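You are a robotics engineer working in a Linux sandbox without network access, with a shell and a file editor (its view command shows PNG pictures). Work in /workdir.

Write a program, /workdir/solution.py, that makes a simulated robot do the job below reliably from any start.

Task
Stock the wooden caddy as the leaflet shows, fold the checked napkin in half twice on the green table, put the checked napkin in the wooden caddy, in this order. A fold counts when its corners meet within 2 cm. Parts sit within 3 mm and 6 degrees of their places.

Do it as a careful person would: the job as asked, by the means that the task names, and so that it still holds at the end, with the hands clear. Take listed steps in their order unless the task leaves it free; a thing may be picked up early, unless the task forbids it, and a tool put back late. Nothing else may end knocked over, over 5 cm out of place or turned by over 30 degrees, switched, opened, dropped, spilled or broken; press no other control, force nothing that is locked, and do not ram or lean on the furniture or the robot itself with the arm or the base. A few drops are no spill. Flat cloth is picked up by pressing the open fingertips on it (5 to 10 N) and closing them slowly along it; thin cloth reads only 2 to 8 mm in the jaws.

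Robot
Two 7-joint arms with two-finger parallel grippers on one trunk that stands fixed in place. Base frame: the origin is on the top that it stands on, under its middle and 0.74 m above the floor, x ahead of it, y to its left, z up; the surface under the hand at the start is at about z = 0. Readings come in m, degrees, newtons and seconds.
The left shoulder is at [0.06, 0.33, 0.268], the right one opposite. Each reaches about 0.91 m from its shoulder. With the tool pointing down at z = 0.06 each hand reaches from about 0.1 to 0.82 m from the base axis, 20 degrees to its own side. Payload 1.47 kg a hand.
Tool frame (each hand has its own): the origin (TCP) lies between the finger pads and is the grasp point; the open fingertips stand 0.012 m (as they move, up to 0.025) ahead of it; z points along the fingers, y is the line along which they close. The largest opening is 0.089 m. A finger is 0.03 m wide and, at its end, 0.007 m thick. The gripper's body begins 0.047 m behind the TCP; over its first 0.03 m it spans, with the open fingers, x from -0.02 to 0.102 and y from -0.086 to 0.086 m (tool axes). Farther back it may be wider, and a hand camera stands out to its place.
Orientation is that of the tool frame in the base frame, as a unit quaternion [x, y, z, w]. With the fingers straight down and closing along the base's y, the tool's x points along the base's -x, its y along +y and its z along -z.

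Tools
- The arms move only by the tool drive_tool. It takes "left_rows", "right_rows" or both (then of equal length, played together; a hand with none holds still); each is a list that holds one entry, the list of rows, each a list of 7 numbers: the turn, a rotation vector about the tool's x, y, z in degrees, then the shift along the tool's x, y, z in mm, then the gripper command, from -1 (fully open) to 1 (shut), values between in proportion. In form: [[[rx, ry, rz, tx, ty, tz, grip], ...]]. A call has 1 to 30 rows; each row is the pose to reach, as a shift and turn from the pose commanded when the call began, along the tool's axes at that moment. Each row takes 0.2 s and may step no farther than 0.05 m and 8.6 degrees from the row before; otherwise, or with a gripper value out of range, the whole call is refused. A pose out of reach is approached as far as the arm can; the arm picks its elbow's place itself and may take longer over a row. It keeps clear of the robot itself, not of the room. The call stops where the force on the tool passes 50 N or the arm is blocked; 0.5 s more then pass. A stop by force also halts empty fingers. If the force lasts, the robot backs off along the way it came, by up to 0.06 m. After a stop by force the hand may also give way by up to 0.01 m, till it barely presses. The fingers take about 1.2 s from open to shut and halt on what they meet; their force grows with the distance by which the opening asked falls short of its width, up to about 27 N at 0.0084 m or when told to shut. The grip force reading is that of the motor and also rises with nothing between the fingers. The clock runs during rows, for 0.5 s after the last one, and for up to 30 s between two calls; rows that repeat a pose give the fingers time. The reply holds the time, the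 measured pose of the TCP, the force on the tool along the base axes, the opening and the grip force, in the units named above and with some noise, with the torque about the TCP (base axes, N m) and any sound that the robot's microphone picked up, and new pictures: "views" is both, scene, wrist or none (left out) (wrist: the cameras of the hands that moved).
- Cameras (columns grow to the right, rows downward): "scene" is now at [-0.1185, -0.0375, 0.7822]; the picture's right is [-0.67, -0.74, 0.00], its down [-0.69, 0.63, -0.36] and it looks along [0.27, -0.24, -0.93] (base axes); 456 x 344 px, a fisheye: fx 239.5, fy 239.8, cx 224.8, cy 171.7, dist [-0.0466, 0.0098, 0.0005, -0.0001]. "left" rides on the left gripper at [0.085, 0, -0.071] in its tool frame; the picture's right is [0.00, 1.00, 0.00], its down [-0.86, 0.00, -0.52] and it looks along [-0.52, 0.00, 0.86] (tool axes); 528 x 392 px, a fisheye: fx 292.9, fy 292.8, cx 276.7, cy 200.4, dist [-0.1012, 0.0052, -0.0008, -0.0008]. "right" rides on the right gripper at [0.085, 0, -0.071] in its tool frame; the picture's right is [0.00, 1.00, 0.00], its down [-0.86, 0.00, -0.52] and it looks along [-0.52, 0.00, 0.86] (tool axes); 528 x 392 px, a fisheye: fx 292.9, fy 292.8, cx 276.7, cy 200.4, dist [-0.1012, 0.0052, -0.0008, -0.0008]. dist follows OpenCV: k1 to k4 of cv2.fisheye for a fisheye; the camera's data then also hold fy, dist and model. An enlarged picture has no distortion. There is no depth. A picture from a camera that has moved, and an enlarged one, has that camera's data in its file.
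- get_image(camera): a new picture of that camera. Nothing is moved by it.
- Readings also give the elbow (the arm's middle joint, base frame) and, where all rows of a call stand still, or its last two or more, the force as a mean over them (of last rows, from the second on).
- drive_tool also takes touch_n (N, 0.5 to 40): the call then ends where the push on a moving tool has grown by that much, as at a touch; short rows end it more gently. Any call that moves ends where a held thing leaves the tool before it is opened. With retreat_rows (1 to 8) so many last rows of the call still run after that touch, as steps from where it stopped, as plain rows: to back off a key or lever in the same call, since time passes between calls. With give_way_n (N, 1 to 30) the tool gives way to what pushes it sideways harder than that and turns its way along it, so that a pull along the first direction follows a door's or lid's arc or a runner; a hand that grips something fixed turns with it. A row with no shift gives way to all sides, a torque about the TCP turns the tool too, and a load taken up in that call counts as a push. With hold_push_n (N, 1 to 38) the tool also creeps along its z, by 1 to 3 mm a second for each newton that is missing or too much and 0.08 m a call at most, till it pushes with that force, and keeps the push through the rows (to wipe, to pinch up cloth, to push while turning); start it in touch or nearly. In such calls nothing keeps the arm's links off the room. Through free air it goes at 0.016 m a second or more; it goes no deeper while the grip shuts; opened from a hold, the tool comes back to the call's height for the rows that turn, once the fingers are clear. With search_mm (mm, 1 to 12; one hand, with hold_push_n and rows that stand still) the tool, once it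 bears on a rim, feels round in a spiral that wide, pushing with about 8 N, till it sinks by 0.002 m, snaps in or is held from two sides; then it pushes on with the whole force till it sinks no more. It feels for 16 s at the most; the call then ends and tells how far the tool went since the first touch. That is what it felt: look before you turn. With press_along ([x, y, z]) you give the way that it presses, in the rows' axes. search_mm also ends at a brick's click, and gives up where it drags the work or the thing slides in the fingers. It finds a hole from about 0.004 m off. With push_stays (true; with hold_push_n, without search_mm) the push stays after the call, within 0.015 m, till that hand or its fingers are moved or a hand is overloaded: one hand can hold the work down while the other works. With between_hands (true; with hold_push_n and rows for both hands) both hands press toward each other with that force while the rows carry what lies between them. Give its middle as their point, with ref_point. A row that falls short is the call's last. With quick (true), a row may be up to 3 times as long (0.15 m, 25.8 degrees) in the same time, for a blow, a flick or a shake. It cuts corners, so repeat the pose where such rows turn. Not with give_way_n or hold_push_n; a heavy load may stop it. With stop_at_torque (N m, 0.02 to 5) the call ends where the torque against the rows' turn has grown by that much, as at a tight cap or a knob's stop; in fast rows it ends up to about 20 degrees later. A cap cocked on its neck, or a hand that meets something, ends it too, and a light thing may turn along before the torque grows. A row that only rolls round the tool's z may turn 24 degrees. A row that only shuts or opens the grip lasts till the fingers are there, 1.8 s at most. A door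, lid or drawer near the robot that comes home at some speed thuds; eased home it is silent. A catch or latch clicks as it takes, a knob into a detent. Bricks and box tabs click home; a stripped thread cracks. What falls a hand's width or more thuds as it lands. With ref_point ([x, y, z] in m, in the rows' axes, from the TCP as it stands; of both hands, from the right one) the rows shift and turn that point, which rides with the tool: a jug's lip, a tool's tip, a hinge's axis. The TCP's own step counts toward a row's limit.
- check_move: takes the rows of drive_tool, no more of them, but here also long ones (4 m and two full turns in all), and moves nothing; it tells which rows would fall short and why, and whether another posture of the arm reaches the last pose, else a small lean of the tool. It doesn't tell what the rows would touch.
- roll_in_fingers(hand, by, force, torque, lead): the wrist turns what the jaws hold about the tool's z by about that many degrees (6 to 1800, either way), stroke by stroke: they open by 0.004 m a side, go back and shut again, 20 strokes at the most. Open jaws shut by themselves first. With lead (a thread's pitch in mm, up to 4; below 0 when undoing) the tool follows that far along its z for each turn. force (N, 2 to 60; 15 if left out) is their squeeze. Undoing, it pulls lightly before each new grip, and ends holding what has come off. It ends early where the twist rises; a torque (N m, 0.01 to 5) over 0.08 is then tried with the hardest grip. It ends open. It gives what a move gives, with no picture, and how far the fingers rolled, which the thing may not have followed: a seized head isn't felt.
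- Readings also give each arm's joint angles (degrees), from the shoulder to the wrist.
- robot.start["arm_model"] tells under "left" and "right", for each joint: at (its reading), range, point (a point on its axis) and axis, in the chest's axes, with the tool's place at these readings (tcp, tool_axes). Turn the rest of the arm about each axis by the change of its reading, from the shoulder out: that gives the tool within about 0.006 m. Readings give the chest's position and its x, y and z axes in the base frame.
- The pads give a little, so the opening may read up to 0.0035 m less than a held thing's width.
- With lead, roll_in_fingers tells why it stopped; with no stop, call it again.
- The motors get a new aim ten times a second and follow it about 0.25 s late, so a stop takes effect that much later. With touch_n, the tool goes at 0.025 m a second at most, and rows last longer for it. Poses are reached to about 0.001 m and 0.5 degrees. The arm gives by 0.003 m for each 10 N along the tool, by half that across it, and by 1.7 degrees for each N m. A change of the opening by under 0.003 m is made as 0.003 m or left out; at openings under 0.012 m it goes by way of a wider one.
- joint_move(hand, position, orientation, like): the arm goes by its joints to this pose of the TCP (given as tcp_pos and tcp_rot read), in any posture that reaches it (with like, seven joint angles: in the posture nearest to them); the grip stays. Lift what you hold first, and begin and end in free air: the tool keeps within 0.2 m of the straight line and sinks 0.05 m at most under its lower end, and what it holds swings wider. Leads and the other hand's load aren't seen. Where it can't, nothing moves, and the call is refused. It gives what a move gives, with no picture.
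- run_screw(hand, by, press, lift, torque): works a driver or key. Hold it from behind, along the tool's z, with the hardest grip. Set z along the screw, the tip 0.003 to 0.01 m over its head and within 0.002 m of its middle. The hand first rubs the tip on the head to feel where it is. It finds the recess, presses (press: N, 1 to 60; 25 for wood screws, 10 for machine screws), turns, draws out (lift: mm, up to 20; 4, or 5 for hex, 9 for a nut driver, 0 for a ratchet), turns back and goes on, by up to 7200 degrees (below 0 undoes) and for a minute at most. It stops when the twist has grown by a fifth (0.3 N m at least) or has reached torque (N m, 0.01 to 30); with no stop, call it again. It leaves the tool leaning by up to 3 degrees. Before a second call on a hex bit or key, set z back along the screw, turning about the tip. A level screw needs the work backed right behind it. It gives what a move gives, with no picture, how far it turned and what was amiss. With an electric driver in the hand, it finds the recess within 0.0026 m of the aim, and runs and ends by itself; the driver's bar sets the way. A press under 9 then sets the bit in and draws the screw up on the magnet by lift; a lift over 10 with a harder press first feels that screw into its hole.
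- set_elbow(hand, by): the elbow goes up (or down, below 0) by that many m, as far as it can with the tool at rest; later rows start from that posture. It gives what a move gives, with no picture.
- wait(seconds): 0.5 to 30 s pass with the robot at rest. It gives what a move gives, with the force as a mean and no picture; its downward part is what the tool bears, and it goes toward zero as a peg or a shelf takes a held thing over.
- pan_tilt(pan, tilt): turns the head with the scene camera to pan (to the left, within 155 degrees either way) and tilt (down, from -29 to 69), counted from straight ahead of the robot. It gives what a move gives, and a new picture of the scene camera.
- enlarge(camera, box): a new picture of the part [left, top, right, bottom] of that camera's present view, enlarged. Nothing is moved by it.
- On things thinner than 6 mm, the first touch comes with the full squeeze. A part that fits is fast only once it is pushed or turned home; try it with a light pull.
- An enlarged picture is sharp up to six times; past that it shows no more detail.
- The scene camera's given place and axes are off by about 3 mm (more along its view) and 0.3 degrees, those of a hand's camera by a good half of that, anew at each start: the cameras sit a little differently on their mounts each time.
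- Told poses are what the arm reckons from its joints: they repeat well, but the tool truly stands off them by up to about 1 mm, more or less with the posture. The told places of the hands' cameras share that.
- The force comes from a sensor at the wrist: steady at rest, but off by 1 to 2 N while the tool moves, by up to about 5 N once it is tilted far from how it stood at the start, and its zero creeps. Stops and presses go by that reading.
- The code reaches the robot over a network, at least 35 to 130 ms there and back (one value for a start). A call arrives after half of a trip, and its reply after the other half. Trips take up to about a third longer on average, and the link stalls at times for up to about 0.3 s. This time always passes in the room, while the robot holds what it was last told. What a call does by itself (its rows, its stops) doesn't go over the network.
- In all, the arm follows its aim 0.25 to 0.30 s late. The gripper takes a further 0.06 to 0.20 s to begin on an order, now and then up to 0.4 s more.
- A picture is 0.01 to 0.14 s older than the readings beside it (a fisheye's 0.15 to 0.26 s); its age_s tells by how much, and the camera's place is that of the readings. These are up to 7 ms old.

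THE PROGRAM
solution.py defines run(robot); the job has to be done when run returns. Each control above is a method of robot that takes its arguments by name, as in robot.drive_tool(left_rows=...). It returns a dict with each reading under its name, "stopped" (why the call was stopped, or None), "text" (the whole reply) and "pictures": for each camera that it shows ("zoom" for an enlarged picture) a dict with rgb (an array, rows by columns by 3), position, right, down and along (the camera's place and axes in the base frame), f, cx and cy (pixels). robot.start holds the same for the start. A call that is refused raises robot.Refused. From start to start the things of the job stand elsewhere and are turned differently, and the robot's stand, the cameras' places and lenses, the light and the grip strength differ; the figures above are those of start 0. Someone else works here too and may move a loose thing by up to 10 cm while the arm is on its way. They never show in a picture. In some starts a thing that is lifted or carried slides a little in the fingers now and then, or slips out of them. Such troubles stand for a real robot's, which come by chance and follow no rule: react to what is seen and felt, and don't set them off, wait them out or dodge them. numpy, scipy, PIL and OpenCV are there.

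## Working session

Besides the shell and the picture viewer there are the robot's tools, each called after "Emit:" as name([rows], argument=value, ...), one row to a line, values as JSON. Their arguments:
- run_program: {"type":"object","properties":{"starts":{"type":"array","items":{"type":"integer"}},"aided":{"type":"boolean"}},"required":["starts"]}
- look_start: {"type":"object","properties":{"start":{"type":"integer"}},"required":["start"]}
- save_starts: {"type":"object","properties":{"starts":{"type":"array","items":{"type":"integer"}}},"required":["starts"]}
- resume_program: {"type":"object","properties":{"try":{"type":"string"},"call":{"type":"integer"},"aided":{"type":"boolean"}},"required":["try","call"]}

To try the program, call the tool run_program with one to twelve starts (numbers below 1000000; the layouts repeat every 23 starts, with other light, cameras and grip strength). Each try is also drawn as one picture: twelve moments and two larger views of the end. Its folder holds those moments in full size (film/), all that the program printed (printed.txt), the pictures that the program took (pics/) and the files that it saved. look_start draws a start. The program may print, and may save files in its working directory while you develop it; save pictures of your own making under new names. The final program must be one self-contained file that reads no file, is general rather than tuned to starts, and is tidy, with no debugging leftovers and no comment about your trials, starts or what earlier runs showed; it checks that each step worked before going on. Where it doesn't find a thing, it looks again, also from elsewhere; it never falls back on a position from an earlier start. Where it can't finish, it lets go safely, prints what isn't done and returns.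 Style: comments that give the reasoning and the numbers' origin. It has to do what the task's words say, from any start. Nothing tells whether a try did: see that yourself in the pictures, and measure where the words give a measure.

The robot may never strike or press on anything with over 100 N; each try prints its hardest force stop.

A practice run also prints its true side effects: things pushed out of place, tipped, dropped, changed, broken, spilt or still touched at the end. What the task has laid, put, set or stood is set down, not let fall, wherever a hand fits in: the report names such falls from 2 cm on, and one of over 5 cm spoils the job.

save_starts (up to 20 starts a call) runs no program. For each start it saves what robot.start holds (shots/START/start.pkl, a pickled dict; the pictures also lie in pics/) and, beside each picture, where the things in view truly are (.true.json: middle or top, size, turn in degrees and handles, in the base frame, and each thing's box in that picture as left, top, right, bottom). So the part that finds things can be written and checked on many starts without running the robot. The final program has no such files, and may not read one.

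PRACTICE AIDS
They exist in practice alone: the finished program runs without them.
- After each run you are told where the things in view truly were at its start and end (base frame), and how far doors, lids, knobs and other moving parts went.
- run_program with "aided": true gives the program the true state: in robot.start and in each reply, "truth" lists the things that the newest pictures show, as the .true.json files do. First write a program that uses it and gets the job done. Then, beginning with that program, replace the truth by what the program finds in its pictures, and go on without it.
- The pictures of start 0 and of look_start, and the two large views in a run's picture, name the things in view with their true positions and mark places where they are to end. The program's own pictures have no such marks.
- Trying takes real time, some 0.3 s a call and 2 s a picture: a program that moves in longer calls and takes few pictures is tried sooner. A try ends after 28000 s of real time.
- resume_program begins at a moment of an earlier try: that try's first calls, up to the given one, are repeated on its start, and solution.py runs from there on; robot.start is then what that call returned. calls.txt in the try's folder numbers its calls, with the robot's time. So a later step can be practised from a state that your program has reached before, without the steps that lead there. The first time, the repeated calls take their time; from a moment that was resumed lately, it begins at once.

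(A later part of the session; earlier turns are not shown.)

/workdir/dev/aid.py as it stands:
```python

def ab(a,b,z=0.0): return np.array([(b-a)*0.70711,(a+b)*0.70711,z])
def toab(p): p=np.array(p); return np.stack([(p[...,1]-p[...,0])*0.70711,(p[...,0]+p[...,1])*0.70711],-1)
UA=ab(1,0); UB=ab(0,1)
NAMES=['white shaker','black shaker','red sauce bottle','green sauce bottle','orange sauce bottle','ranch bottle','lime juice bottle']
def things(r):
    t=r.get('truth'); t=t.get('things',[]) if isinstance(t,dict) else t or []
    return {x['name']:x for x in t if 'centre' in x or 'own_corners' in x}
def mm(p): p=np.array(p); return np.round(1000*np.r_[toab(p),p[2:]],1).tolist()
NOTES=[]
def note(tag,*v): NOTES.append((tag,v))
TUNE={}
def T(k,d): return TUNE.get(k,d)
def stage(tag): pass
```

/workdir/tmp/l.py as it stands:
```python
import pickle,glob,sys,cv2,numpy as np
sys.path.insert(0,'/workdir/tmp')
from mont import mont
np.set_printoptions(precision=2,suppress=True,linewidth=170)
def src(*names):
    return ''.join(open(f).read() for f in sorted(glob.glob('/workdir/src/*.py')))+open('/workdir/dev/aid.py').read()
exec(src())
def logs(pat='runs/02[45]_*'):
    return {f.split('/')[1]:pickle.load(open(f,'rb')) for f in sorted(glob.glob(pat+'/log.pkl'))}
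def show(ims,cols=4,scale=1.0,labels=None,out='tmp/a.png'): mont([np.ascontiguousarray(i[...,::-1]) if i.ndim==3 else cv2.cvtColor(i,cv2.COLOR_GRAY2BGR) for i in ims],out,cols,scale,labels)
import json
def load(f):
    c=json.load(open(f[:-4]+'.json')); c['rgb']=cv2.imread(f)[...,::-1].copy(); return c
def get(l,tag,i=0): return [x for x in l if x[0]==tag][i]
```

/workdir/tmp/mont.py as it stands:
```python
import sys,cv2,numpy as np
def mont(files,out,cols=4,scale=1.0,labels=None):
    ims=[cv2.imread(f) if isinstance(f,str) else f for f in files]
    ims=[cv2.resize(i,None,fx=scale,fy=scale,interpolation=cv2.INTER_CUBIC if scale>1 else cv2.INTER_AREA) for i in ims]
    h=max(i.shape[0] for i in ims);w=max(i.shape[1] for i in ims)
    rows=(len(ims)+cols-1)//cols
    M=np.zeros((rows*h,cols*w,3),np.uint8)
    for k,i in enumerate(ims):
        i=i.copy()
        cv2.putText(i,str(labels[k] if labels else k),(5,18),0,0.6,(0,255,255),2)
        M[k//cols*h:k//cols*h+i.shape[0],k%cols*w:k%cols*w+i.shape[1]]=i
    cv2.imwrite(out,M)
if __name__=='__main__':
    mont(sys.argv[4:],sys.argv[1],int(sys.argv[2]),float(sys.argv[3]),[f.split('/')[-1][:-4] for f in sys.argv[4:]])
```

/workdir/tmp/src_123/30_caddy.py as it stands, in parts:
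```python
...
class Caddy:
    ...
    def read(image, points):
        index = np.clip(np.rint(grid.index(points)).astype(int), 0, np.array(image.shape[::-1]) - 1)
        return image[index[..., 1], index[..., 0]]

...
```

Emit:
run_program(starts=[164,165,166,167,168,169,170,171,172,173,174,175])

```text
start 164: the program ran to its end; ended at 412 s after 257 calls; force stops 0; side effects: none; picture: runs/123_start164/film.png
truly, at the start (base frame, m): white shaker middle [0.717, -0.297, 0.048], turned 135.0 degrees; black shaker middle [0.674, -0.419, 0.048], turned 135.0 degrees; red sauce bottle middle [0.552, -0.462, 0.055], turned 135.0 degrees; green sauce bottle middle [0.729, -0.364, 0.055], turned 135.0 degrees; orange sauce bottle middle [0.607, -0.407, 0.055], turned 135.0 degrees; ranch bottle middle [0.662, -0.352, 0.055], turned 135.0 degrees; lime juice bottle middle [0.619, -0.474, 0.055], turned 135.0 degrees; checked napkin middle [0.194, 0.027, 0.014], its own corners [[0.247, 0.031, 0.001], [0.231, -0.055, 0.004], [0.12, -0.092, 0.001], [0.168, 0.155, 0.001]], 35% lying open; green table top [0.214, -0.26, 0.0], turned 135.0 degrees; wooden caddy top [0.508, -0.227, 0.006], turned 135.0 degrees; table caddy leaflet middle [0.335, -0.607, 0.133], turned 139.0 degrees; wooden caddy middle [0.486, -0.249, 0.015], turned 135.0 degrees
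truly, at the end (base frame, m): white shaker middle [0.479, -0.426, 0.048], turned 135.0 degrees; black shaker middle [0.45, -0.397, 0.048], turned 134.0 degrees; red sauce bottle middle [0.422, -0.369, 0.055], turned 135.0 degrees; green sauce bottle middle [0.395, -0.341, 0.055], turned 135.0 degrees; orange sauce bottle middle [0.366, -0.312, 0.055], turned 136.0 degrees; ranch bottle middle [0.338, -0.284, 0.055], turned 136.0 degrees; lime juice bottle middle [0.31, -0.256, 0.055], turned 135.0 degrees; checked napkin middle [0.501, -0.233, 0.01], its own corners [[0.391, -0.229, 0.008], [0.392, -0.22, 0.007], [0.388, -0.225, 0.007], [0.39, -0.23, 0.008]], 25% lying open; green table top [0.214, -0.26, 0.0], turned 135.0 degrees; wooden caddy top [0.508, -0.227, 0.006], turned 135.0 degrees; wooden caddy middle [0.486, -0.249, 0.015], turned 135.0 degrees; bottle board middle [0.654, -0.399, 0.004], turned 135.0 degrees; table caddy leaflet middle [0.335, -0.607, 0.133], turned 139.0 degrees; soup bowl middle [0.368, 0.679, 0.194], turned -135.0 degrees
Done: the caddy is stocked, and the napkin lies in it, folded twice.

start 165: the program ran to its end; ended at 466 s after 275 calls; force stops 0; side effects: none; picture: runs/123_start165/film.png
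truly, at the start (base frame, m): white shaker middle [0.717, -0.297, 0.048], turned 135.0 degrees; black shaker middle [0.674, -0.419, 0.048], turned 135.0 degrees; red sauce bottle middle [0.552, -0.462, 0.055], turned 135.0 degrees; green sauce bottle middle [0.729, -0.364, 0.055], turned 135.0 degrees; orange sauce bottle middle [0.607, -0.407, 0.055], turned 135.0 degrees; ranch bottle middle [0.662, -0.352, 0.055], turned 135.0 degrees; lime juice bottle middle [0.619, -0.474, 0.055], turned 135.0 degrees; checked napkin middle [0.194, 0.027, 0.014], its own corners [[0.247, 0.031, 0.001], [0.231, -0.055, 0.004], [0.12, -0.092, 0.001], [0.168, 0.155, 0.001]], 35% lying open; green table top [0.214, -0.26, 0.0], turned 135.0 degrees; wooden caddy top [0.508, -0.227, 0.006], turned 135.0 degrees; wooden caddy middle [0.486, -0.249, 0.015], turned 135.0 degrees; table caddy leaflet middle [0.186, -0.633, 0.133], turned 132.0 degrees; bottle board middle [0.654, -0.399, 0.004], turned 135.0 degrees
truly, at the end (base frame, m): white shaker middle [0.478, -0.425, 0.048], turned 136.0 degrees; black shaker middle [0.45, -0.396, 0.048], turned 139.0 degrees; red sauce bottle middle [0.421, -0.368, 0.055], turned 142.0 degrees; green sauce bottle middle [0.393, -0.339, 0.055], turned 141.0 degrees; orange sauce bottle middle [0.364, -0.311, 0.055], turned 135.0 degrees; ranch bottle middle [0.337, -0.283, 0.055], turned 135.0 degrees; lime juice bottle middle [0.309, -0.254, 0.055], turned 136.0 degrees; checked napkin middle [0.492, -0.215, 0.01], its own corners [[0.377, -0.197, 0.007], [0.383, -0.195, 0.007], [0.379, -0.209, 0.007], [0.392, -0.222, 0.009]], 25% lying open; green table top [0.214, -0.26, 0.0], turned 135.0 degrees; wooden caddy top [0.507, -0.226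, 0.006], turned 135.0 degrees; wooden caddy middle [0.485, -0.248, 0.015], turned 135.0 degrees; bottle board middle [0.654, -0.399, 0.004], turned 135.0 degrees; soup bowl middle [0.368, 0.679, 0.194], turned -135.0 degrees
Done: the caddy is stocked, and the napkin lies in it, folded twice.

start 166: the program ran to its end; ended at 417 s after 259 calls; force stops 0; side effects: none; picture: runs/123_start166/film.png
truly, at the start (base frame, m): white shaker middle [0.717, -0.297, 0.048], turned 135.0 degrees; black shaker middle [0.674, -0.419, 0.048], turned 135.0 degrees; red sauce bottle middle [0.552, -0.462, 0.055], turned 135.0 degrees; green sauce bottle middle [0.729, -0.364, 0.055], turned 135.0 degrees; orange sauce bottle middle [0.607, -0.407, 0.055], turned 135.0 degrees; ranch bottle middle [0.662, -0.352, 0.055], turned 135.0 degrees; lime juice bottle middle [0.619, -0.474, 0.055], turned 135.0 degrees; checked napkin middle [0.194, 0.027, 0.014], its own corners [[0.247, 0.031, 0.001], [0.231, -0.055, 0.004], [0.12, -0.092, 0.001], [0.168, 0.155, 0.001]], 35% lying open; green table top [0.214, -0.26, 0.0], turned 135.0 degrees; wooden caddy top [0.508, -0.227, 0.006], turned 135.0 degrees; table caddy leaflet middle [0.249, -0.62, 0.133], turned 119.0 degrees; wooden caddy middle [0.486, -0.249, 0.015], turned 135.0 degrees; bottle board middle [0.654, -0.399, 0.004], turned 135.0 degrees
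truly, at the end (base frame, m): white shaker middle [0.479, -0.425, 0.048], turned 134.0 degrees; black shaker middle [0.451, -0.397, 0.048], turned 134.0 degrees; red sauce bottle middle [0.423, -0.368, 0.055], turned 135.0 degrees; green sauce bottle middle [0.395, -0.341, 0.055], turned 136.0 degrees; orange sauce bottle middle [0.367, -0.313, 0.055], turned 136.0 degrees; ranch bottle middle [0.338, -0.284, 0.055], turned 135.0 degrees; lime juice bottle middle [0.311, -0.256, 0.055], turned 135.0 degrees; checked napkin middle [0.493, -0.212, 0.01], its own corners [[0.389, -0.192, 0.008], [0.381, -0.179, 0.008], [0.373, -0.183, 0.007], [0.392, -0.204, 0.01]], 26% lying open; green table top [0.214, -0.26, 0.0], turned 135.0 degrees; wooden caddy top [0.508, -0.227, 0.006], turned 135.0 degrees; wooden caddy middle [0.486, -0.249, 0.015], turned 135.0 degrees; bottle board middle [0.654, -0.399, 0.004], turned 135.0 degrees
Done: the caddy is stocked, and the napkin lies in it, folded twice.

start 167: the program ran to its end; ended at 393 s after 261 calls; force stops 0; side effects: none; picture: runs/123_start167/film.png
truly, at the start (base frame, m): white shaker middle [0.717, -0.297, 0.048], turned 135.0 degrees; black shaker middle [0.674, -0.419, 0.048], turned 135.0 degrees; red sauce bottle middle [0.552, -0.462, 0.055], turned 135.0 degrees; green sauce bottle middle [0.729, -0.364, 0.055], turned 135.0 degrees; orange sauce bottle middle [0.607, -0.407, 0.055], turned 135.0 degrees; ranch bottle middle [0.662, -0.352, 0.055], turned 135.0 degrees; lime juice bottle middle [0.619, -0.474, 0.055], turned 135.0 degrees; checked napkin middle [0.194, 0.027, 0.014], its own corners [[0.247, 0.031, 0.001], [0.231, -0.055, 0.004], [0.12, -0.092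, 0.001], [0.168, 0.155, 0.001]], 35% lying open; green table top [0.214, -0.26, 0.0], turned 135.0 degrees; wooden caddy top [0.508, -0.227, 0.006], turned 135.0 degrees; table caddy leaflet middle [0.313, -0.635, 0.133], turned 128.0 degrees; wooden caddy middle [0.486, -0.249, 0.015], turned 135.0 degrees
truly, at the end (base frame, m): white shaker middle [0.48, -0.426, 0.048], turned 135.0 degrees; black shaker middle [0.451, -0.397, 0.048], turned 130.0 degrees; red sauce bottle middle [0.423, -0.368, 0.055], turned 130.0 degrees; green sauce bottle middle [0.395, -0.34, 0.055], turned 135.0 degrees; orange sauce bottle middle [0.367, -0.312, 0.055], turned 135.0 degrees; ranch bottle middle [0.338, -0.284, 0.055], turned 130.0 degrees; lime juice bottle middle [0.309, -0.256, 0.055], turned 128.0 degrees; checked napkin middle [0.502, -0.231, 0.01], its own corners [[0.394, -0.223, 0.008], [0.393, -0.219, 0.008], [0.388, -0.223, 0.007], [0.394, -0.224, 0.009]], 25% lying open; green table top [0.214, -0.26, 0.0], turned 135.0 degrees; wooden caddy top [0.508, -0.227, 0.006], turned 135.0 degrees; wooden caddy middle [0.486, -0.249, 0.015], turned 135.0 degrees; bottle board middle [0.654, -0.399, 0.004], turned 135.0 degrees; soup bowl middle [0.368, 0.679, 0.194], turned -135.0 degrees
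Done: the caddy is stocked, and the napkin lies in it, folded twice.

start 168: the program ran to its end; ended at 397 s after 266 calls; force stops 0; side effects: none; picture: runs/123_start168/film.png
truly, at the start (base frame, m): white shaker middle [0.717, -0.297, 0.048], turned 135.0 degrees; black shaker middle [0.674, -0.419, 0.048], turned 135.0 degrees; red sauce bottle middle [0.552, -0.462, 0.055], turned 135.0 degrees; green sauce bottle middle [0.729, -0.364, 0.055], turned 135.0 degrees; orange sauce bottle middle [0.607, -0.407, 0.055], turned 135.0 degrees; ranch bottle middle [0.662, -0.352, 0.055], turned 135.0 degrees; lime juice bottle middle [0.619, -0.474, 0.055], turned 135.0 degrees; checked napkin middle [0.194, 0.027, 0.014], its own corners [[0.247, 0.031, 0.001], [0.231, -0.055, 0.004], [0.12, -0.092, 0.001], [0.168, 0.155, 0.001]], 35% lying open; green table top [0.214, -0.26, 0.0], turned 135.0 degrees; wooden caddy top [0.508, -0.227, 0.006], turned 135.0 degrees; table caddy leaflet middle [0.298, -0.668, 0.133], turned 149.0 degrees; wooden caddy middle [0.486, -0.249, 0.015], turned 135.0 degrees; bottle board middle [0.654, -0.399, 0.004], turned 135.0 degrees
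truly, at the end (base frame, m): white shaker middle [0.48, -0.426, 0.048], turned 135.0 degrees; black shaker middle [0.45, -0.398, 0.048], turned 140.0 degrees; red sauce bottle middle [0.423, -0.369, 0.055], turned 135.0 degrees; green sauce bottle middle [0.395, -0.341, 0.055], turned 135.0 degrees; orange sauce bottle middle [0.367, -0.312, 0.055], turned 135.0 degrees; ranch bottle middle [0.338, -0.284, 0.055], turned 132.0 degrees; lime juice bottle middle [0.309, -0.256, 0.055], turned 135.0 degrees; checked napkin middle [0.501, -0.233, 0.01], its own corners [[0.392, -0.227, 0.008], [0.391, -0.221, 0.007], [0.387, -0.225, 0.007], [0.392, -0.229, 0.009]], 25% lying open; green table top [0.214, -0.26, 0.0], turned 135.0 degrees; wooden caddy top [0.508, -0.227, 0.006], turned 135.0 degrees; wooden caddy middle [0.486, -0.249, 0.015], turned 135.0 degrees; bottle board middle [0.654, -0.399, 0.004], turned 135.0 degrees; soup bowl middle [0.368, 0.679, 0.194], turned -135.0 degrees
Done: the caddy is stocked, and the napkin lies in it, folded twice.

start 169: the program ran to its end; ended at 455 s after 269 calls; force stops 0; side effects: none; picture: runs/123_start169/film.png
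truly, at the start (base frame, m): white shaker middle [0.717, -0.297, 0.048], turned 135.0 degrees; black shaker middle [0.674, -0.419, 0.048], turned 135.0 degrees; red sauce bottle middle [0.552, -0.462, 0.055], turned 135.0 degrees; green sauce bottle middle [0.729, -0.364, 0.055], turned 135.0 degrees; orange sauce bottle middle [0.607, -0.407, 0.055], turned 135.0 degrees; ranch bottle middle [0.662, -0.352, 0.055], turned 135.0 degrees; lime juice bottle middle [0.619, -0.474, 0.055], turned 135.0 degrees; checked napkin middle [0.194, 0.027, 0.014], its own corners [[0.247, 0.031, 0.001], [0.231, -0.056, 0.004], [0.12, -0.092, 0.001], [0.168, 0.155, 0.001]], 35% lying open; green table top [0.214, -0.26, 0.0], turned 135.0 degrees; wooden caddy top [0.508, -0.227, 0.006], turned 135.0 degrees; table caddy leaflet middle [0.309, -0.598, 0.133], turned 115.0 degrees; wooden caddy middle [0.486, -0.249, 0.015], turned 135.0 degrees
truly, at the end (base frame, m): white shaker middle [0.474, -0.424, 0.048], turned 142.0 degrees; black shaker middle [0.446, -0.395, 0.048], turned 139.0 degrees; red sauce bottle middle [0.418, -0.367, 0.055], turned 139.0 degrees; green sauce bottle middle [0.391, -0.339, 0.055], turned 140.0 degrees; orange sauce bottle middle [0.363, -0.309, 0.055], turned 135.0 degrees; ranch bottle middle [0.335, -0.281, 0.055], turned 136.0 degrees; lime juice bottle middle [0.308, -0.252, 0.055], turned 135.0 degrees; checked napkin middle [0.499, -0.218, 0.011], its own corners [[0.387, -0.216, 0.008], [0.392, -0.212, 0.008], [0.385, -0.216, 0.007], [0.391, -0.228, 0.009]], 25% lying open; green table top [0.214, -0.26, 0.0], turned 135.0 degrees; wooden caddy top [0.506, -0.226, 0.006], turned 134.0 degrees; wooden caddy middle [0.484, -0.248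, 0.015], turned 134.0 degrees; bottle board middle [0.654, -0.399, 0.004], turned 135.0 degrees; table caddy leaflet middle [0.309, -0.598, 0.133], turned 115.0 degrees; soup bowl middle [0.368, 0.679, 0.194], turned -135.0 degrees
Done: the caddy is stocked, and the napkin lies in it, folded twice.

start 170: the program ran to its end; ended at 413 s after 260 calls; force stops 0; side effects: none; picture: runs/123_start170/film.png
truly, at the start (base frame, m): white shaker middle [0.717, -0.297, 0.048], turned 135.0 degrees; black shaker middle [0.674, -0.419, 0.048], turned 135.0 degrees; red sauce bottle middle [0.552, -0.462, 0.055], turned 135.0 degrees; green sauce bottle middle [0.729, -0.364, 0.055], turned 135.0 degrees; orange sauce bottle middle [0.607, -0.407, 0.055], turned 135.0 degrees; ranch bottle middle [0.662, -0.352, 0.055], turned 135.0 degrees; lime juice bottle middle [0.619, -0.474, 0.055], turned 135.0 degrees; checked napkin middle [0.194, 0.027, 0.014], its own corners [[0.247, 0.031, 0.001], [0.231, -0.055, 0.004], [0.12, -0.092, 0.001], [0.168, 0.155, 0.001]], 35% lying open; green table top [0.214, -0.26, 0.0], turned 135.0 degrees; wooden caddy top [0.508, -0.227, 0.006], turned 135.0 degrees; table caddy leaflet middle [0.329, -0.606, 0.133], turned 120.0 degrees; wooden caddy middle [0.486, -0.249, 0.015], turned 135.0 degrees; bottle board middle [0.654, -0.399, 0.004], turned 135.0 degrees
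truly, at the end (base frame, m): white shaker middle [0.479, -0.425, 0.048], turned 135.0 degrees; black shaker middle [0.451, -0.398, 0.048], turned 135.0 degrees; red sauce bottle middle [0.423, -0.369, 0.055], turned 135.0 degrees; green sauce bottle middle [0.394, -0.341, 0.055], turned 136.0 degrees; orange sauce bottle middle [0.366, -0.313, 0.055], turned 135.0 degrees; ranch bottle middle [0.338, -0.284, 0.055], turned 136.0 degrees; lime juice bottle middle [0.31, -0.256, 0.055], turned 135.0 degrees; checked napkin middle [0.503, -0.232, 0.01], its own corners [[0.393, -0.227, 0.008], [0.395, -0.22, 0.008], [0.39, -0.225, 0.007], [0.393, -0.228, 0.009]], 25% lying open; green table top [0.214, -0.26, 0.0], turned 135.0 degrees; wooden caddy top [0.508, -0.227, 0.006], turned 135.0 degrees; wooden caddy middle [0.486, -0.249, 0.015], turned 135.0 degrees; bottle board middle [0.654, -0.399, 0.004], turned 135.0 degrees; table caddy leaflet middle [0.329, -0.606, 0.133], turned 120.0 degrees; soup bowl middle [0.368, 0.679, 0.194], turned -135.0 degrees
Done: the caddy is stocked, and the napkin lies in it, folded twice.

start 171: the program ran to its end; ended at 434 s after 274 calls; force stops 0; side effects: none; picture: runs/123_start171/film.png
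truly, at the start (base frame, m): white shaker middle [0.717, -0.297, 0.048], turned 135.0 degrees; black shaker middle [0.674, -0.419, 0.048], turned 135.0 degrees; red sauce bottle middle [0.552, -0.462, 0.055], turned 135.0 degrees; green sauce bottle middle [0.729, -0.364, 0.055], turned 135.0 degrees; orange sauce bottle middle [0.607, -0.407, 0.055], turned 135.0 degrees; ranch bottle middle [0.662, -0.352, 0.055], turned 135.0 degrees; lime juice bottle middle [0.619, -0.474, 0.055], turned 135.0 degrees; checked napkin middle [0.194, 0.027, 0.014], its own corners [[0.247, 0.031, 0.001], [0.231, -0.056, 0.004], [0.12, -0.092, 0.001], [0.168, 0.155, 0.001]], 35% lying open; green table top [0.214, -0.26, 0.0], turned 135.0 degrees; wooden caddy top [0.508, -0.227, 0.006], turned 135.0 degrees; table caddy leaflet middle [0.296, -0.539, 0.133], turned 148.0 degrees; wooden caddy middle [0.486, -0.249, 0.015], turned 135.0 degrees
truly, at the end (base frame, m): white shaker middle [0.479, -0.425, 0.048], turned 141.0 degrees; black shaker middle [0.451, -0.397, 0.048], turned 136.0 degrees; red sauce bottle middle [0.423, -0.368, 0.055], turned 135.0 degrees; green sauce bottle middle [0.395, -0.34, 0.055], turned 136.0 degrees; orange sauce bottle middle [0.367, -0.313, 0.055], turned 141.0 degrees; ranch bottle middle [0.337, -0.284, 0.055], turned 140.0 degrees; lime juice bottle middle [0.31, -0.255, 0.055], turned 135.0 degrees; checked napkin middle [0.504, -0.23, 0.01], its own corners [[0.394, -0.228, 0.008], [0.396, -0.224, 0.008], [0.391, -0.228, 0.007], [0.394, -0.229, 0.009]], 24% lying open; green table top [0.214, -0.26, 0.0], turned 135.0 degrees; wooden caddy top [0.508, -0.227, 0.006], turned 135.0 degrees; wooden caddy middle [0.486, -0.249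, 0.015], turned 135.0 degrees; bottle board middle [0.654, -0.4, 0.004], turned 135.0 degrees; table caddy leaflet middle [0.296, -0.539, 0.133], turned 148.0 degrees; soup bowl middle [0.368, 0.679, 0.194], turned -135.0 degrees
Done: the caddy is stocked, and the napkin lies in it, folded twice.

start 172: the program ran to its end; ended at 423 s after 268 calls; force stops 0; side effects: none; picture: runs/123_start172/film.png
truly, at the start (base frame, m): white shaker middle [0.717, -0.297, 0.048], turned 135.0 degrees; black shaker middle [0.674, -0.419, 0.048], turned 135.0 degrees; red sauce bottle middle [0.552, -0.462, 0.055], turned 135.0 degrees; green sauce bottle middle [0.729, -0.364, 0.055], turned 135.0 degrees; orange sauce bottle middle [0.607, -0.407, 0.055], turned 135.0 degrees; ranch bottle middle [0.662, -0.352, 0.055], turned 135.0 degrees; lime juice bottle middle [0.619, -0.474, 0.055], turned 135.0 degrees; checked napkin middle [0.194, 0.027, 0.014], its own corners [[0.247, 0.031, 0.001], [0.231, -0.055, 0.004], [0.12, -0.092, 0.001], [0.168, 0.155, 0.001]], 35% lying open; green table top [0.214, -0.26, 0.0], turned 135.0 degrees; wooden caddy top [0.508, -0.227, 0.006], turned 135.0 degrees; table caddy leaflet middle [0.293, -0.552, 0.133], turned 147.0 degrees; wooden caddy middle [0.486, -0.249, 0.015], turned 135.0 degrees
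truly, at the end (base frame, m): white shaker middle [0.479, -0.426, 0.048], turned 135.0 degrees; black shaker middle [0.45, -0.397, 0.048], turned 140.0 degrees; red sauce bottle middle [0.423, -0.369, 0.055], turned 142.0 degrees; green sauce bottle middle [0.394, -0.341, 0.055], turned 141.0 degrees; orange sauce bottle middle [0.366, -0.312, 0.055], turned 140.0 degrees; ranch bottle middle [0.338, -0.285, 0.055], turned 136.0 degrees; lime juice bottle middle [0.31, -0.255, 0.055], turned 130.0 degrees; checked napkin middle [0.498, -0.222, 0.01], its own corners [[0.388, -0.203, 0.007], [0.394, -0.206, 0.008], [0.387, -0.212, 0.007], [0.388, -0.202, 0.008]], 25% lying open; green table top [0.214, -0.26, 0.0], turned 135.0 degrees; wooden caddy top [0.508, -0.227, 0.006], turned 135.0 degrees; wooden caddy middle [0.486, -0.249, 0.015], turned 135.0 degrees; bottle board middle [0.654, -0.399, 0.004], turned 135.0 degrees; table caddy leaflet middle [0.293, -0.552, 0.133], turned 147.0 degrees; soup bowl middle [0.368, 0.679, 0.194], turned -135.0 degrees
Done: the caddy is stocked, and the napkin lies in it, folded twice.

start 173: the program ran to its end; ended at 420 s after 259 calls; force stops 0; side effects: none; picture: runs/123_start173/film.png
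truly, at the start (base frame, m): white shaker middle [0.717, -0.297, 0.048], turned 135.0 degrees; black shaker middle [0.674, -0.419, 0.048], turned 135.0 degrees; red sauce bottle middle [0.552, -0.462, 0.055], turned 135.0 degrees; green sauce bottle middle [0.729, -0.364, 0.055], turned 135.0 degrees; orange sauce bottle middle [0.607, -0.407, 0.055], turned 135.0 degrees; ranch bottle middle [0.662, -0.352, 0.055], turned 135.0 degrees; lime juice bottle middle [0.619, -0.474, 0.055], turned 135.0 degrees; checked napkin middle [0.194, 0.027, 0.014], its own corners [[0.247, 0.031, 0.001], [0.231, -0.056, 0.004], [0.12, -0.092, 0.001], [0.168, 0.155, 0.001]], 35% lying open; green table top [0.214, -0.26, 0.0], turned 135.0 degrees; wooden caddy top [0.508, -0.227, 0.006], turned 135.0 degrees; table caddy leaflet middle [0.359, -0.606, 0.133], turned 116.0 degrees; wooden caddy middle [0.486, -0.249, 0.015], turned 135.0 degrees
truly, at the end (base frame, m): white shaker middle [0.478, -0.426, 0.048], turned 130.0 degrees; black shaker middle [0.45, -0.397, 0.048], turned 136.0 degrees; red sauce bottle middle [0.423, -0.369, 0.055], turned 134.0 degrees; green sauce bottle middle [0.394, -0.34, 0.055], turned 135.0 degrees; orange sauce bottle middle [0.365, -0.313, 0.055], turned 135.0 degrees; ranch bottle middle [0.337, -0.284, 0.055], turned 135.0 degrees; lime juice bottle middle [0.309, -0.256, 0.055], turned 130.0 degrees; checked napkin middle [0.499, -0.232, 0.01], its own corners [[0.389, -0.228, 0.007], [0.392, -0.218, 0.008], [0.387, -0.222, 0.007], [0.389, -0.23, 0.008]], 25% lying open; green table top [0.214, -0.26, 0.0], turned 135.0 degrees; wooden caddy top [0.508, -0.227, 0.006], turned 135.0 degrees; wooden caddy middle [0.486, -0.249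, 0.015], turned 135.0 degrees; bottle board middle [0.654, -0.4, 0.004], turned 135.0 degrees; table caddy leaflet middle [0.359, -0.606, 0.133], turned 116.0 degrees; soup bowl middle [0.368, 0.679, 0.194], turned -135.0 degrees
Done: the caddy is stocked, and the napkin lies in it, folded twice.

start 174: the program ran to its end; ended at 410 s after 258 calls; force stops 0; side effects: none; picture: runs/123_start174/film.png
truly, at the start (base frame, m): white shaker middle [0.717, -0.297, 0.048], turned 135.0 degrees; black shaker middle [0.674, -0.419, 0.048], turned 135.0 degrees; red sauce bottle middle [0.552, -0.462, 0.055], turned 135.0 degrees; green sauce bottle middle [0.729, -0.364, 0.055], turned 135.0 degrees; orange sauce bottle middle [0.607, -0.407, 0.055], turned 135.0 degrees; ranch bottle middle [0.662, -0.352, 0.055], turned 135.0 degrees; lime juice bottle middle [0.619, -0.474, 0.055], turned 135.0 degrees; checked napkin middle [0.194, 0.027, 0.014], its own corners [[0.247, 0.031, 0.001], [0.231, -0.055, 0.004], [0.12, -0.092, 0.001], [0.168, 0.155, 0.001]], 35% lying open; green table top [0.214, -0.26, 0.0], turned 135.0 degrees; wooden caddy top [0.508, -0.227, 0.006], turned 135.0 degrees; table caddy leaflet middle [0.33, -0.631, 0.133], turned 139.0 degrees; wooden caddy middle [0.486, -0.249, 0.015], turned 135.0 degrees; bottle board middle [0.654, -0.399, 0.004], turned 135.0 degrees
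truly, at the end (base frame, m): white shaker middle [0.478, -0.424, 0.048], turned 135.0 degrees; black shaker middle [0.45, -0.395, 0.048], turned 135.0 degrees; red sauce bottle middle [0.421, -0.367, 0.055], turned 135.0 degrees; green sauce bottle middle [0.393, -0.338, 0.055], turned 130.0 degrees; orange sauce bottle middle [0.365, -0.31, 0.055], turned 137.0 degrees; ranch bottle middle [0.337, -0.282, 0.055], turned 134.0 degrees; lime juice bottle middle [0.308, -0.253, 0.055], turned 135.0 degrees; checked napkin middle [0.505, -0.233, 0.01], its own corners [[0.394, -0.228, 0.008], [0.395, -0.222, 0.007], [0.391, -0.227, 0.007], [0.396, -0.227, 0.009]], 25% lying open; green table top [0.214, -0.26, 0.0], turned 135.0 degrees; wooden caddy top [0.507, -0.226, 0.006], turned 135.0 degrees; wooden caddy middle [0.485, -0.248, 0.015], turned 135.0 degrees; bottle board middle [0.654, -0.399, 0.004], turned 135.0 degrees; soup bowl middle [0.368, 0.679, 0.194], turned -135.0 degrees; table caddy leaflet middle [0.33, -0.631, 0.133], turned 139.0 degrees
Done: the caddy is stocked, and the napkin lies in it, folded twice.

start 175: the program ran to its end; ended at 431 s after 271 calls; force stops 0; side effects: none; picture: runs/123_start175/film.png
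truly, at the start (base frame, m): white shaker middle [0.717, -0.297, 0.048], turned 135.0 degrees; black shaker middle [0.674, -0.419, 0.048], turned 135.0 degrees; red sauce bottle middle [0.552, -0.462, 0.055], turned 135.0 degrees; green sauce bottle middle [0.729, -0.364, 0.055], turned 135.0 degrees; orange sauce bottle middle [0.607, -0.407, 0.055], turned 135.0 degrees; ranch bottle middle [0.662, -0.352, 0.055], turned 135.0 degrees; lime juice bottle middle [0.619, -0.474, 0.055], turned 135.0 degrees; checked napkin middle [0.194, 0.027, 0.014], its own corners [[0.247, 0.031, 0.001], [0.231, -0.055, 0.004], [0.12, -0.092, 0.001], [0.168, 0.155, 0.001]], 35% lying open; green table top [0.214, -0.26, 0.0], turned 135.0 degrees; wooden caddy top [0.508, -0.227, 0.006], turned 135.0 degrees; table caddy leaflet middle [0.286, -0.662, 0.133], turned 147.0 degrees; wooden caddy middle [0.486, -0.249, 0.015], turned 135.0 degrees; bottle board middle [0.654, -0.399, 0.004], turned 135.0 degrees
truly, at the end (base frame, m): white shaker middle [0.479, -0.426, 0.048], turned 135.0 degrees; black shaker middle [0.451, -0.397, 0.048], turned 134.0 degrees; red sauce bottle middle [0.424, -0.37, 0.055], turned 135.0 degrees; green sauce bottle middle [0.394, -0.342, 0.055], turned 135.0 degrees; orange sauce bottle middle [0.366, -0.314, 0.055], turned 136.0 degrees; ranch bottle middle [0.338, -0.284, 0.055], turned 135.0 degrees; lime juice bottle middle [0.31, -0.257, 0.055], turned 137.0 degrees; checked napkin middle [0.501, -0.232, 0.01], its own corners [[0.391, -0.227, 0.008], [0.392, -0.223, 0.007], [0.387, -0.229, 0.007], [0.391, -0.228, 0.009]], 25% lying open; green table top [0.214, -0.26, 0.0], turned 135.0 degrees; wooden caddy top [0.508, -0.228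, 0.006], turned 135.0 degrees; wooden caddy middle [0.486, -0.25, 0.015], turned 135.0 degrees; bottle board middle [0.654, -0.399, 0.004], turned 135.0 degrees; soup bowl middle [0.368, 0.679, 0.194], turned -135.0 degrees
Done: the caddy is stocked, and the napkin lies in it, folded twice.
```

```bash
cd /workdir && cat tmp/p.py tmp/x.py; ls runs/123_start165/pics | tail -30; tail -32 runs/123_start165/calls.txt | cut -c1-200
```

```text
# p.py run cols scale first last : the run's own pictures with numbers in that range
exec(open('tmp/l.py').read())
import os
r=sys.argv[1]; a,b=int(sys.argv[4]),int(sys.argv[5])
fs=[f for f in sorted(glob.glob(f'runs/{r}/pics/*.png')) if a<=int(os.path.basename(f)[:3])<=b]
ims=[cv2.resize(np.clip(cv2.imread(f)[...,::-1]*1.3,0,255).astype(np.uint8),(528,392)) for f in fs]
show(ims,int(sys.argv[2]),float(sys.argv[3]),[os.path.basename(f)[:-4] for f in fs])
import pickle,sys,os
r=sys.argv[1] if sys.argv[1]!='-' else sorted(os.listdir('runs'))[-1]
T=pickle.load(open(f'runs/{r}/text.pkl','rb')); a,b=(int(sys.argv[2]),int(sys.argv[3])) if len(sys.argv)>2 else (0,0)
for i,(tool,kw,n,text,H) in enumerate(T):
    L=[l for l in text.split('\n') if not l.startswith(('left_','right_','chest','head','clock','left joints allow','right joints allow','picture','truth','done','scene','zoom','left:','right:'))]
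    if a<=i+1<=b or (a==b==0 and any(k in text for k in('short','blocked','limit','thud','reach'))):
        kw.pop('views',0); print(i+1,tool,str(kw)[:50],n,' '.join(f"{h[0]}{[round(x) for x in p]}w{w*1000:.1f}" for h,(p,j,w) in H.items()),' / '.join(L)[:330] if tool=='drive_tool' else '')
264_left.json
264_left.png
265_right.json
265_right.png
266_right.json
266_right.png
273_left.json
273_left.png
274_right.json
274_right.png
275_right.json
275_right.png
281_left.json
281_left.png
282_right.json
282_right.png
283_right.json
283_right.png
290_left.json
290_left.png
291_right.json
291_right.png
292_right.json
292_right.png
300_right.json
300_right.png
303_right.json
303_right.png
313_right.json
313_right.png
244 410.8 s drive_tool
245 410.9 s get_image
246 411.1 s get_image
247 411.2 s get_image
248 414.1 s drive_tool
249 415.1 s set_elbow
250 416.9 s set_elbow
251 419.6 s drive_tool
252 425.3 s drive_tool
253 425.4 s get_image
254 425.6 s get_image
255 425.8 s get_image
256 428.7 s drive_tool
257 430.8 s drive_tool
258 431.9 s drive_tool
259 433.6 s drive_tool
260 434.9 s drive_tool
261 438.7 s joint_move
262 441.4 s drive_tool
263 441.5 s get_image
264 444.3 s drive_tool
265 444.4 s get_image
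266 446.7 s drive_tool
267 449.0 s drive_tool
268 453.1 s drive_tool
269 453.9 s drive_tool
270 455.6 s drive_tool
271 460.5 s drive_tool
272 462.5 s drive_tool
273 463.6 s drive_tool
274 465.5 s drive_tool
275 465.6 s get_image
```

```bash
cd /workdir && cat tmp/l.py; python3 - <<'E'
exec(open('tmp/l.py').read())
import os
ims=[];tags=[]
for s in (164,165,166,169,172):
    fs=sorted(glob.glob(f'runs/123_start{s}/pics/*.png'))
    for f in fs[-5:-3]+fs[-2:]:
        if 'left' in f: continue
        ims.append(cv2.resize(np.clip(cv2.imread(f)[...,::-1]*1.3,0,255).astype(np.uint8),(528,392))); tags.append(f'{s} '+os.path.basename(f))
    print(s,[os.path.basename(f) for f in fs[-6:]])
show(ims,4,0.85,tags)
E
```

```text
import pickle,glob,sys,cv2,numpy as np
sys.path.insert(0,'/workdir/tmp')
from mont import mont
np.set_printoptions(precision=2,suppress=True,linewidth=170)
def src(*names):
    return ''.join(open(f).read() for f in sorted(glob.glob('/workdir/src/*.py')))+open('/workdir/dev/aid.py').read()
exec(src())
def logs(pat='runs/02[45]_*'):
    return {f.split('/')[1]:pickle.load(open(f,'rb')) for f in sorted(glob.glob(pat+'/log.pkl'))}
def show(ims,cols=4,scale=1.0,labels=None,out='tmp/a.png'): mont([np.ascontiguousarray(i[...,::-1]) if i.ndim==3 else cv2.cvtColor(i,cv2.COLOR_GRAY2BGR) for i in ims],out,cols,scale,labels)
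import json
def load(f):
    c=json.load(open(f[:-4]+'.json')); c['rgb']=cv2.imread(f)[...,::-1].copy(); return c
def get(l,tag,i=0): return [x for x in l if x[0]==tag][i]
164 ['272_left.png', '273_right.png', '274_right.png', '282_right.png', '284_right.png', '295_right.png']
165 ['290_left.png', '291_right.png', '292_right.png', '300_right.png', '303_right.png', '313_right.png']
166 ['272_left.png', '273_right.png', '274_right.png', '282_right.png', '284_right.png', '295_right.png']
169 ['281_left.png', '282_right.png', '283_right.png', '292_right.png', '294_right.png', '305_right.png']
172 ['284_left.png', '285_right.png', '286_right.png', '294_right.png', '296_right.png', '307_right.png']
```

View /workdir/tmp/a.png

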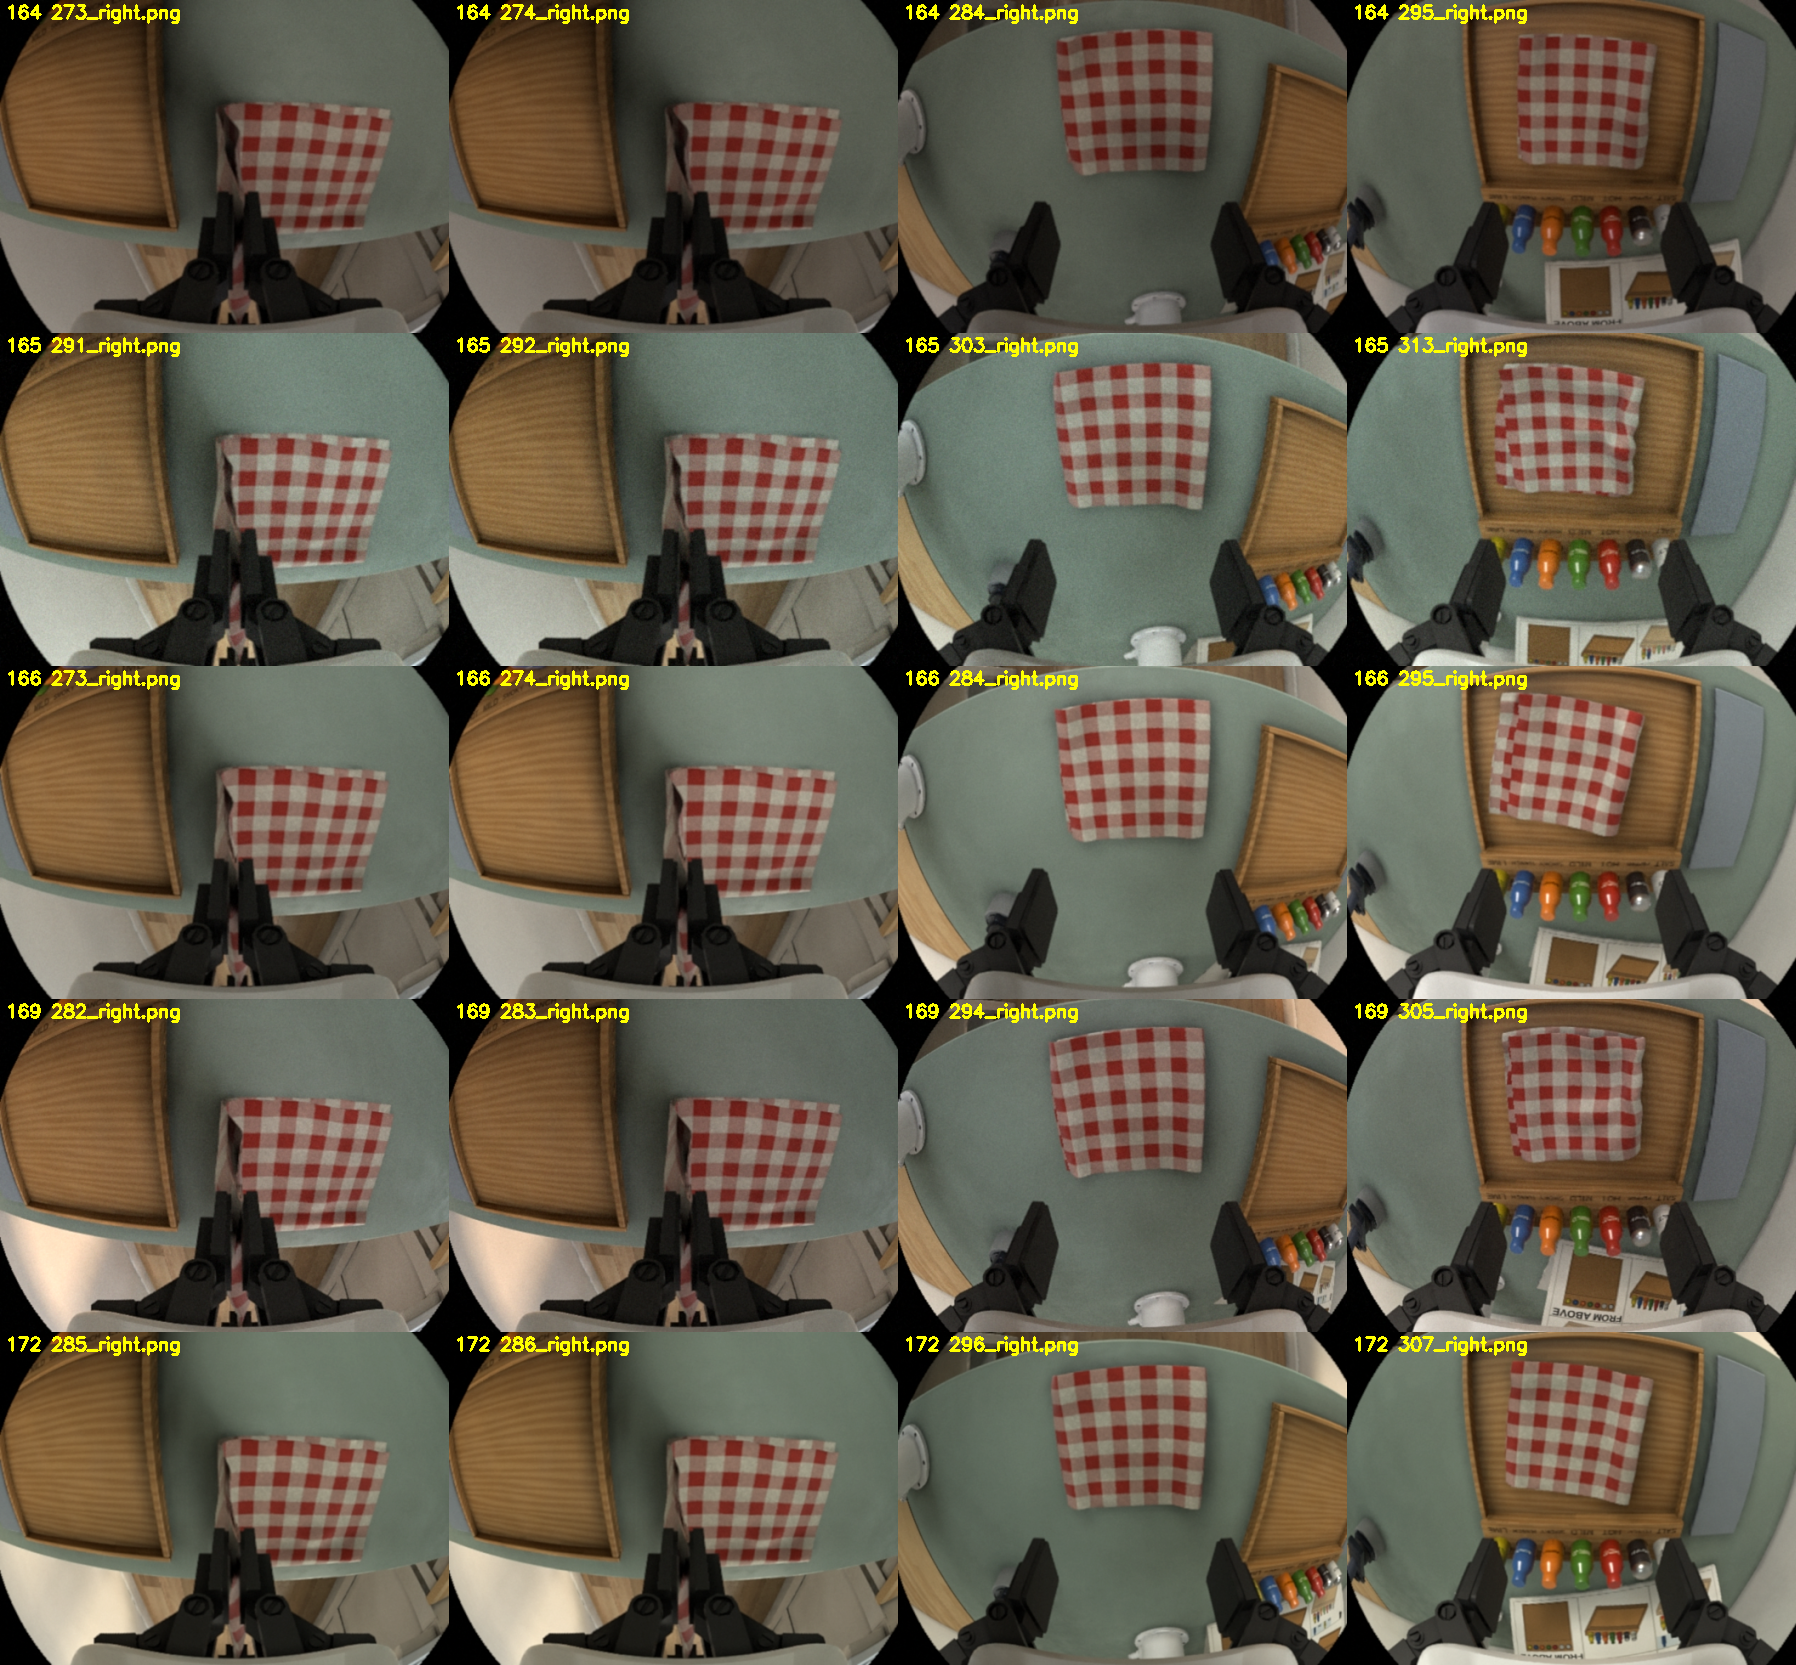

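```bash
cd /workdir && ls dev; cat mk.sh mkp.sh; cat dev/aid.py; cat dev/e29.py dev/e26.py; cat tmp/mount.py
```

```text
aid.py
e1.py
e10.py
e11.py
e12.py
e13.py
e14.py
e15.py
e16.py
e17.py
e18.py
e19.py
e2.py
e20.py
e21.py
e22.py
e23.py
e24.py
e25.py
e26.py
e27.py
e28.py
e29.py
e3.py
e4.py
e5.py
e6.py
e7.py
e8.py
e9.py
full.py
lib0.py
log.py
mid_70_hands.txt
mid_80_fold.txt
old70.txt
old70b.txt
old_70_fold.txt
res.py
x.py
#!/bin/bash
cd /workdir; cat src/*.py dev/aid.py dev/log.py dev/$1.py > solution.py; python3 -c "import solution"
#!/bin/bash
cd /workdir; cat src/*.py dev/aid.py dev/log.py dev/$1.py > solution.py; echo "PARAM=$2" >> solution.py; python3 -c "import solution"

def ab(a,b,z=0.0): return np.array([(b-a)*0.70711,(a+b)*0.70711,z])
def toab(p): p=np.array(p); return np.stack([(p[...,1]-p[...,0])*0.70711,(p[...,0]+p[...,1])*0.70711],-1)
UA=ab(1,0); UB=ab(0,1)
NAMES=['white shaker','black shaker','red sauce bottle','green sauce bottle','orange sauce bottle','ranch bottle','lime juice bottle']
def things(r):
    t=r.get('truth'); t=t.get('things',[]) if isinstance(t,dict) else t or []
    return {x['name']:x for x in t if 'centre' in x or 'own_corners' in x}
def mm(p): p=np.array(p); return np.round(1000*np.r_[toab(p),p[2:]],1).tolist()
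NOTES=[]
def note(tag,*v): NOTES.append((tag,v))
TUNE={}
def T(k,d): return TUNE.get(k,d)
def stage(tag): pass

def run(robot):
    try:
        w=Workplace(robot); rig=w.rig; rig.call('get_image',camera='scene'); rig.call('get_image',camera='right'); LOG.clear(); TUNE.update(PARAM)
        rig.opening['right']=0; rig.opening['left']=rig.width('left')
        w.caddy=Caddy(ab(-0.5196,0.038),UA)
        f=Folder.__new__(Folder); ClothHands.__init__(f,w); f.near,f.far='right','left'; f.out=UB; f.side=UA; f.lead=-UA
        look=f.look_at_tray; n=[0]
        def lk():
            n[0]+=1
            return look() if n[0]>1 else None
        f.look_at_tray=lk
        def take(around):
            facing=rig.facing('right'); lead=left_of(facing)*np.sign(left_of(facing)@f.lead); say('W',rig.width('right'))
            f.grips={'right':(-2/3*PARAM['aside']*facing,down(facing))}; return lead,PARAM['bite']
        f.take_packet=take
        f.stow(None)
    except Trouble as e: say('TROUBLE',e)
    except Exception: say(traceback.format_exc()[-600:])
    finish()

def run(robot):
    try:
        w=Workplace(robot); rig=w.rig; rig.call('get_image',camera='scene'); rig.call('get_image',camera='right'); LOG.clear(); TUNE.update(PARAM)
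        for h in HANDS: rig.opening[h]=rig.width(h)
        w.caddy=Caddy(ab(-0.5196,0.038),UA); w.mount['right']=np.array(PARAM['mount'])
        f=Folder.__new__(Folder); ClothHands.__init__(f,w); f.near,f.far='right','left'; f.out=UB; f.side=UA; f.lead=-UA
        f.brink=ab(-0.183,0.375); f.red_hem=0; f.red_side={'right':0,'left':1}
        C=own(); first=f.fold_once; n=[0]
        def once():
            n[0]+=1
            if n[0]>1: return first()
            rig.go('right',at(rig.pos('right'),0.22)); m=at(C.mean(0))+0.08*UB; rig.swing('right',at(m,0.2),-UB); rig.go('left',at(m+0.2*UB+0.1*UA,0.2),down(UA)); return m
        f.fold_once=once
        f.stow(f.fold())
    except Trouble as e: say('TROUBLE',e)
    except Exception: say(traceback.format_exc()[-600:])
    finish()
# mount.py run: the right camera's mount as that run measured it
exec(open('tmp/l.py').read())
fs=sorted(glob.glob(f'runs/{sys.argv[1]}/pics/*_right.png')); c=Caddy(ab(-0.5196,0.038),UA); S=[]
for f in fs[:4]:
    v=View(load(f))
    if abs(v.eye[2]-0.291)<0.01 and len(S)<2: S.append((v,measure_holes(v,c)))
print(np.round(fit_mount(S,c),5).tolist())
```

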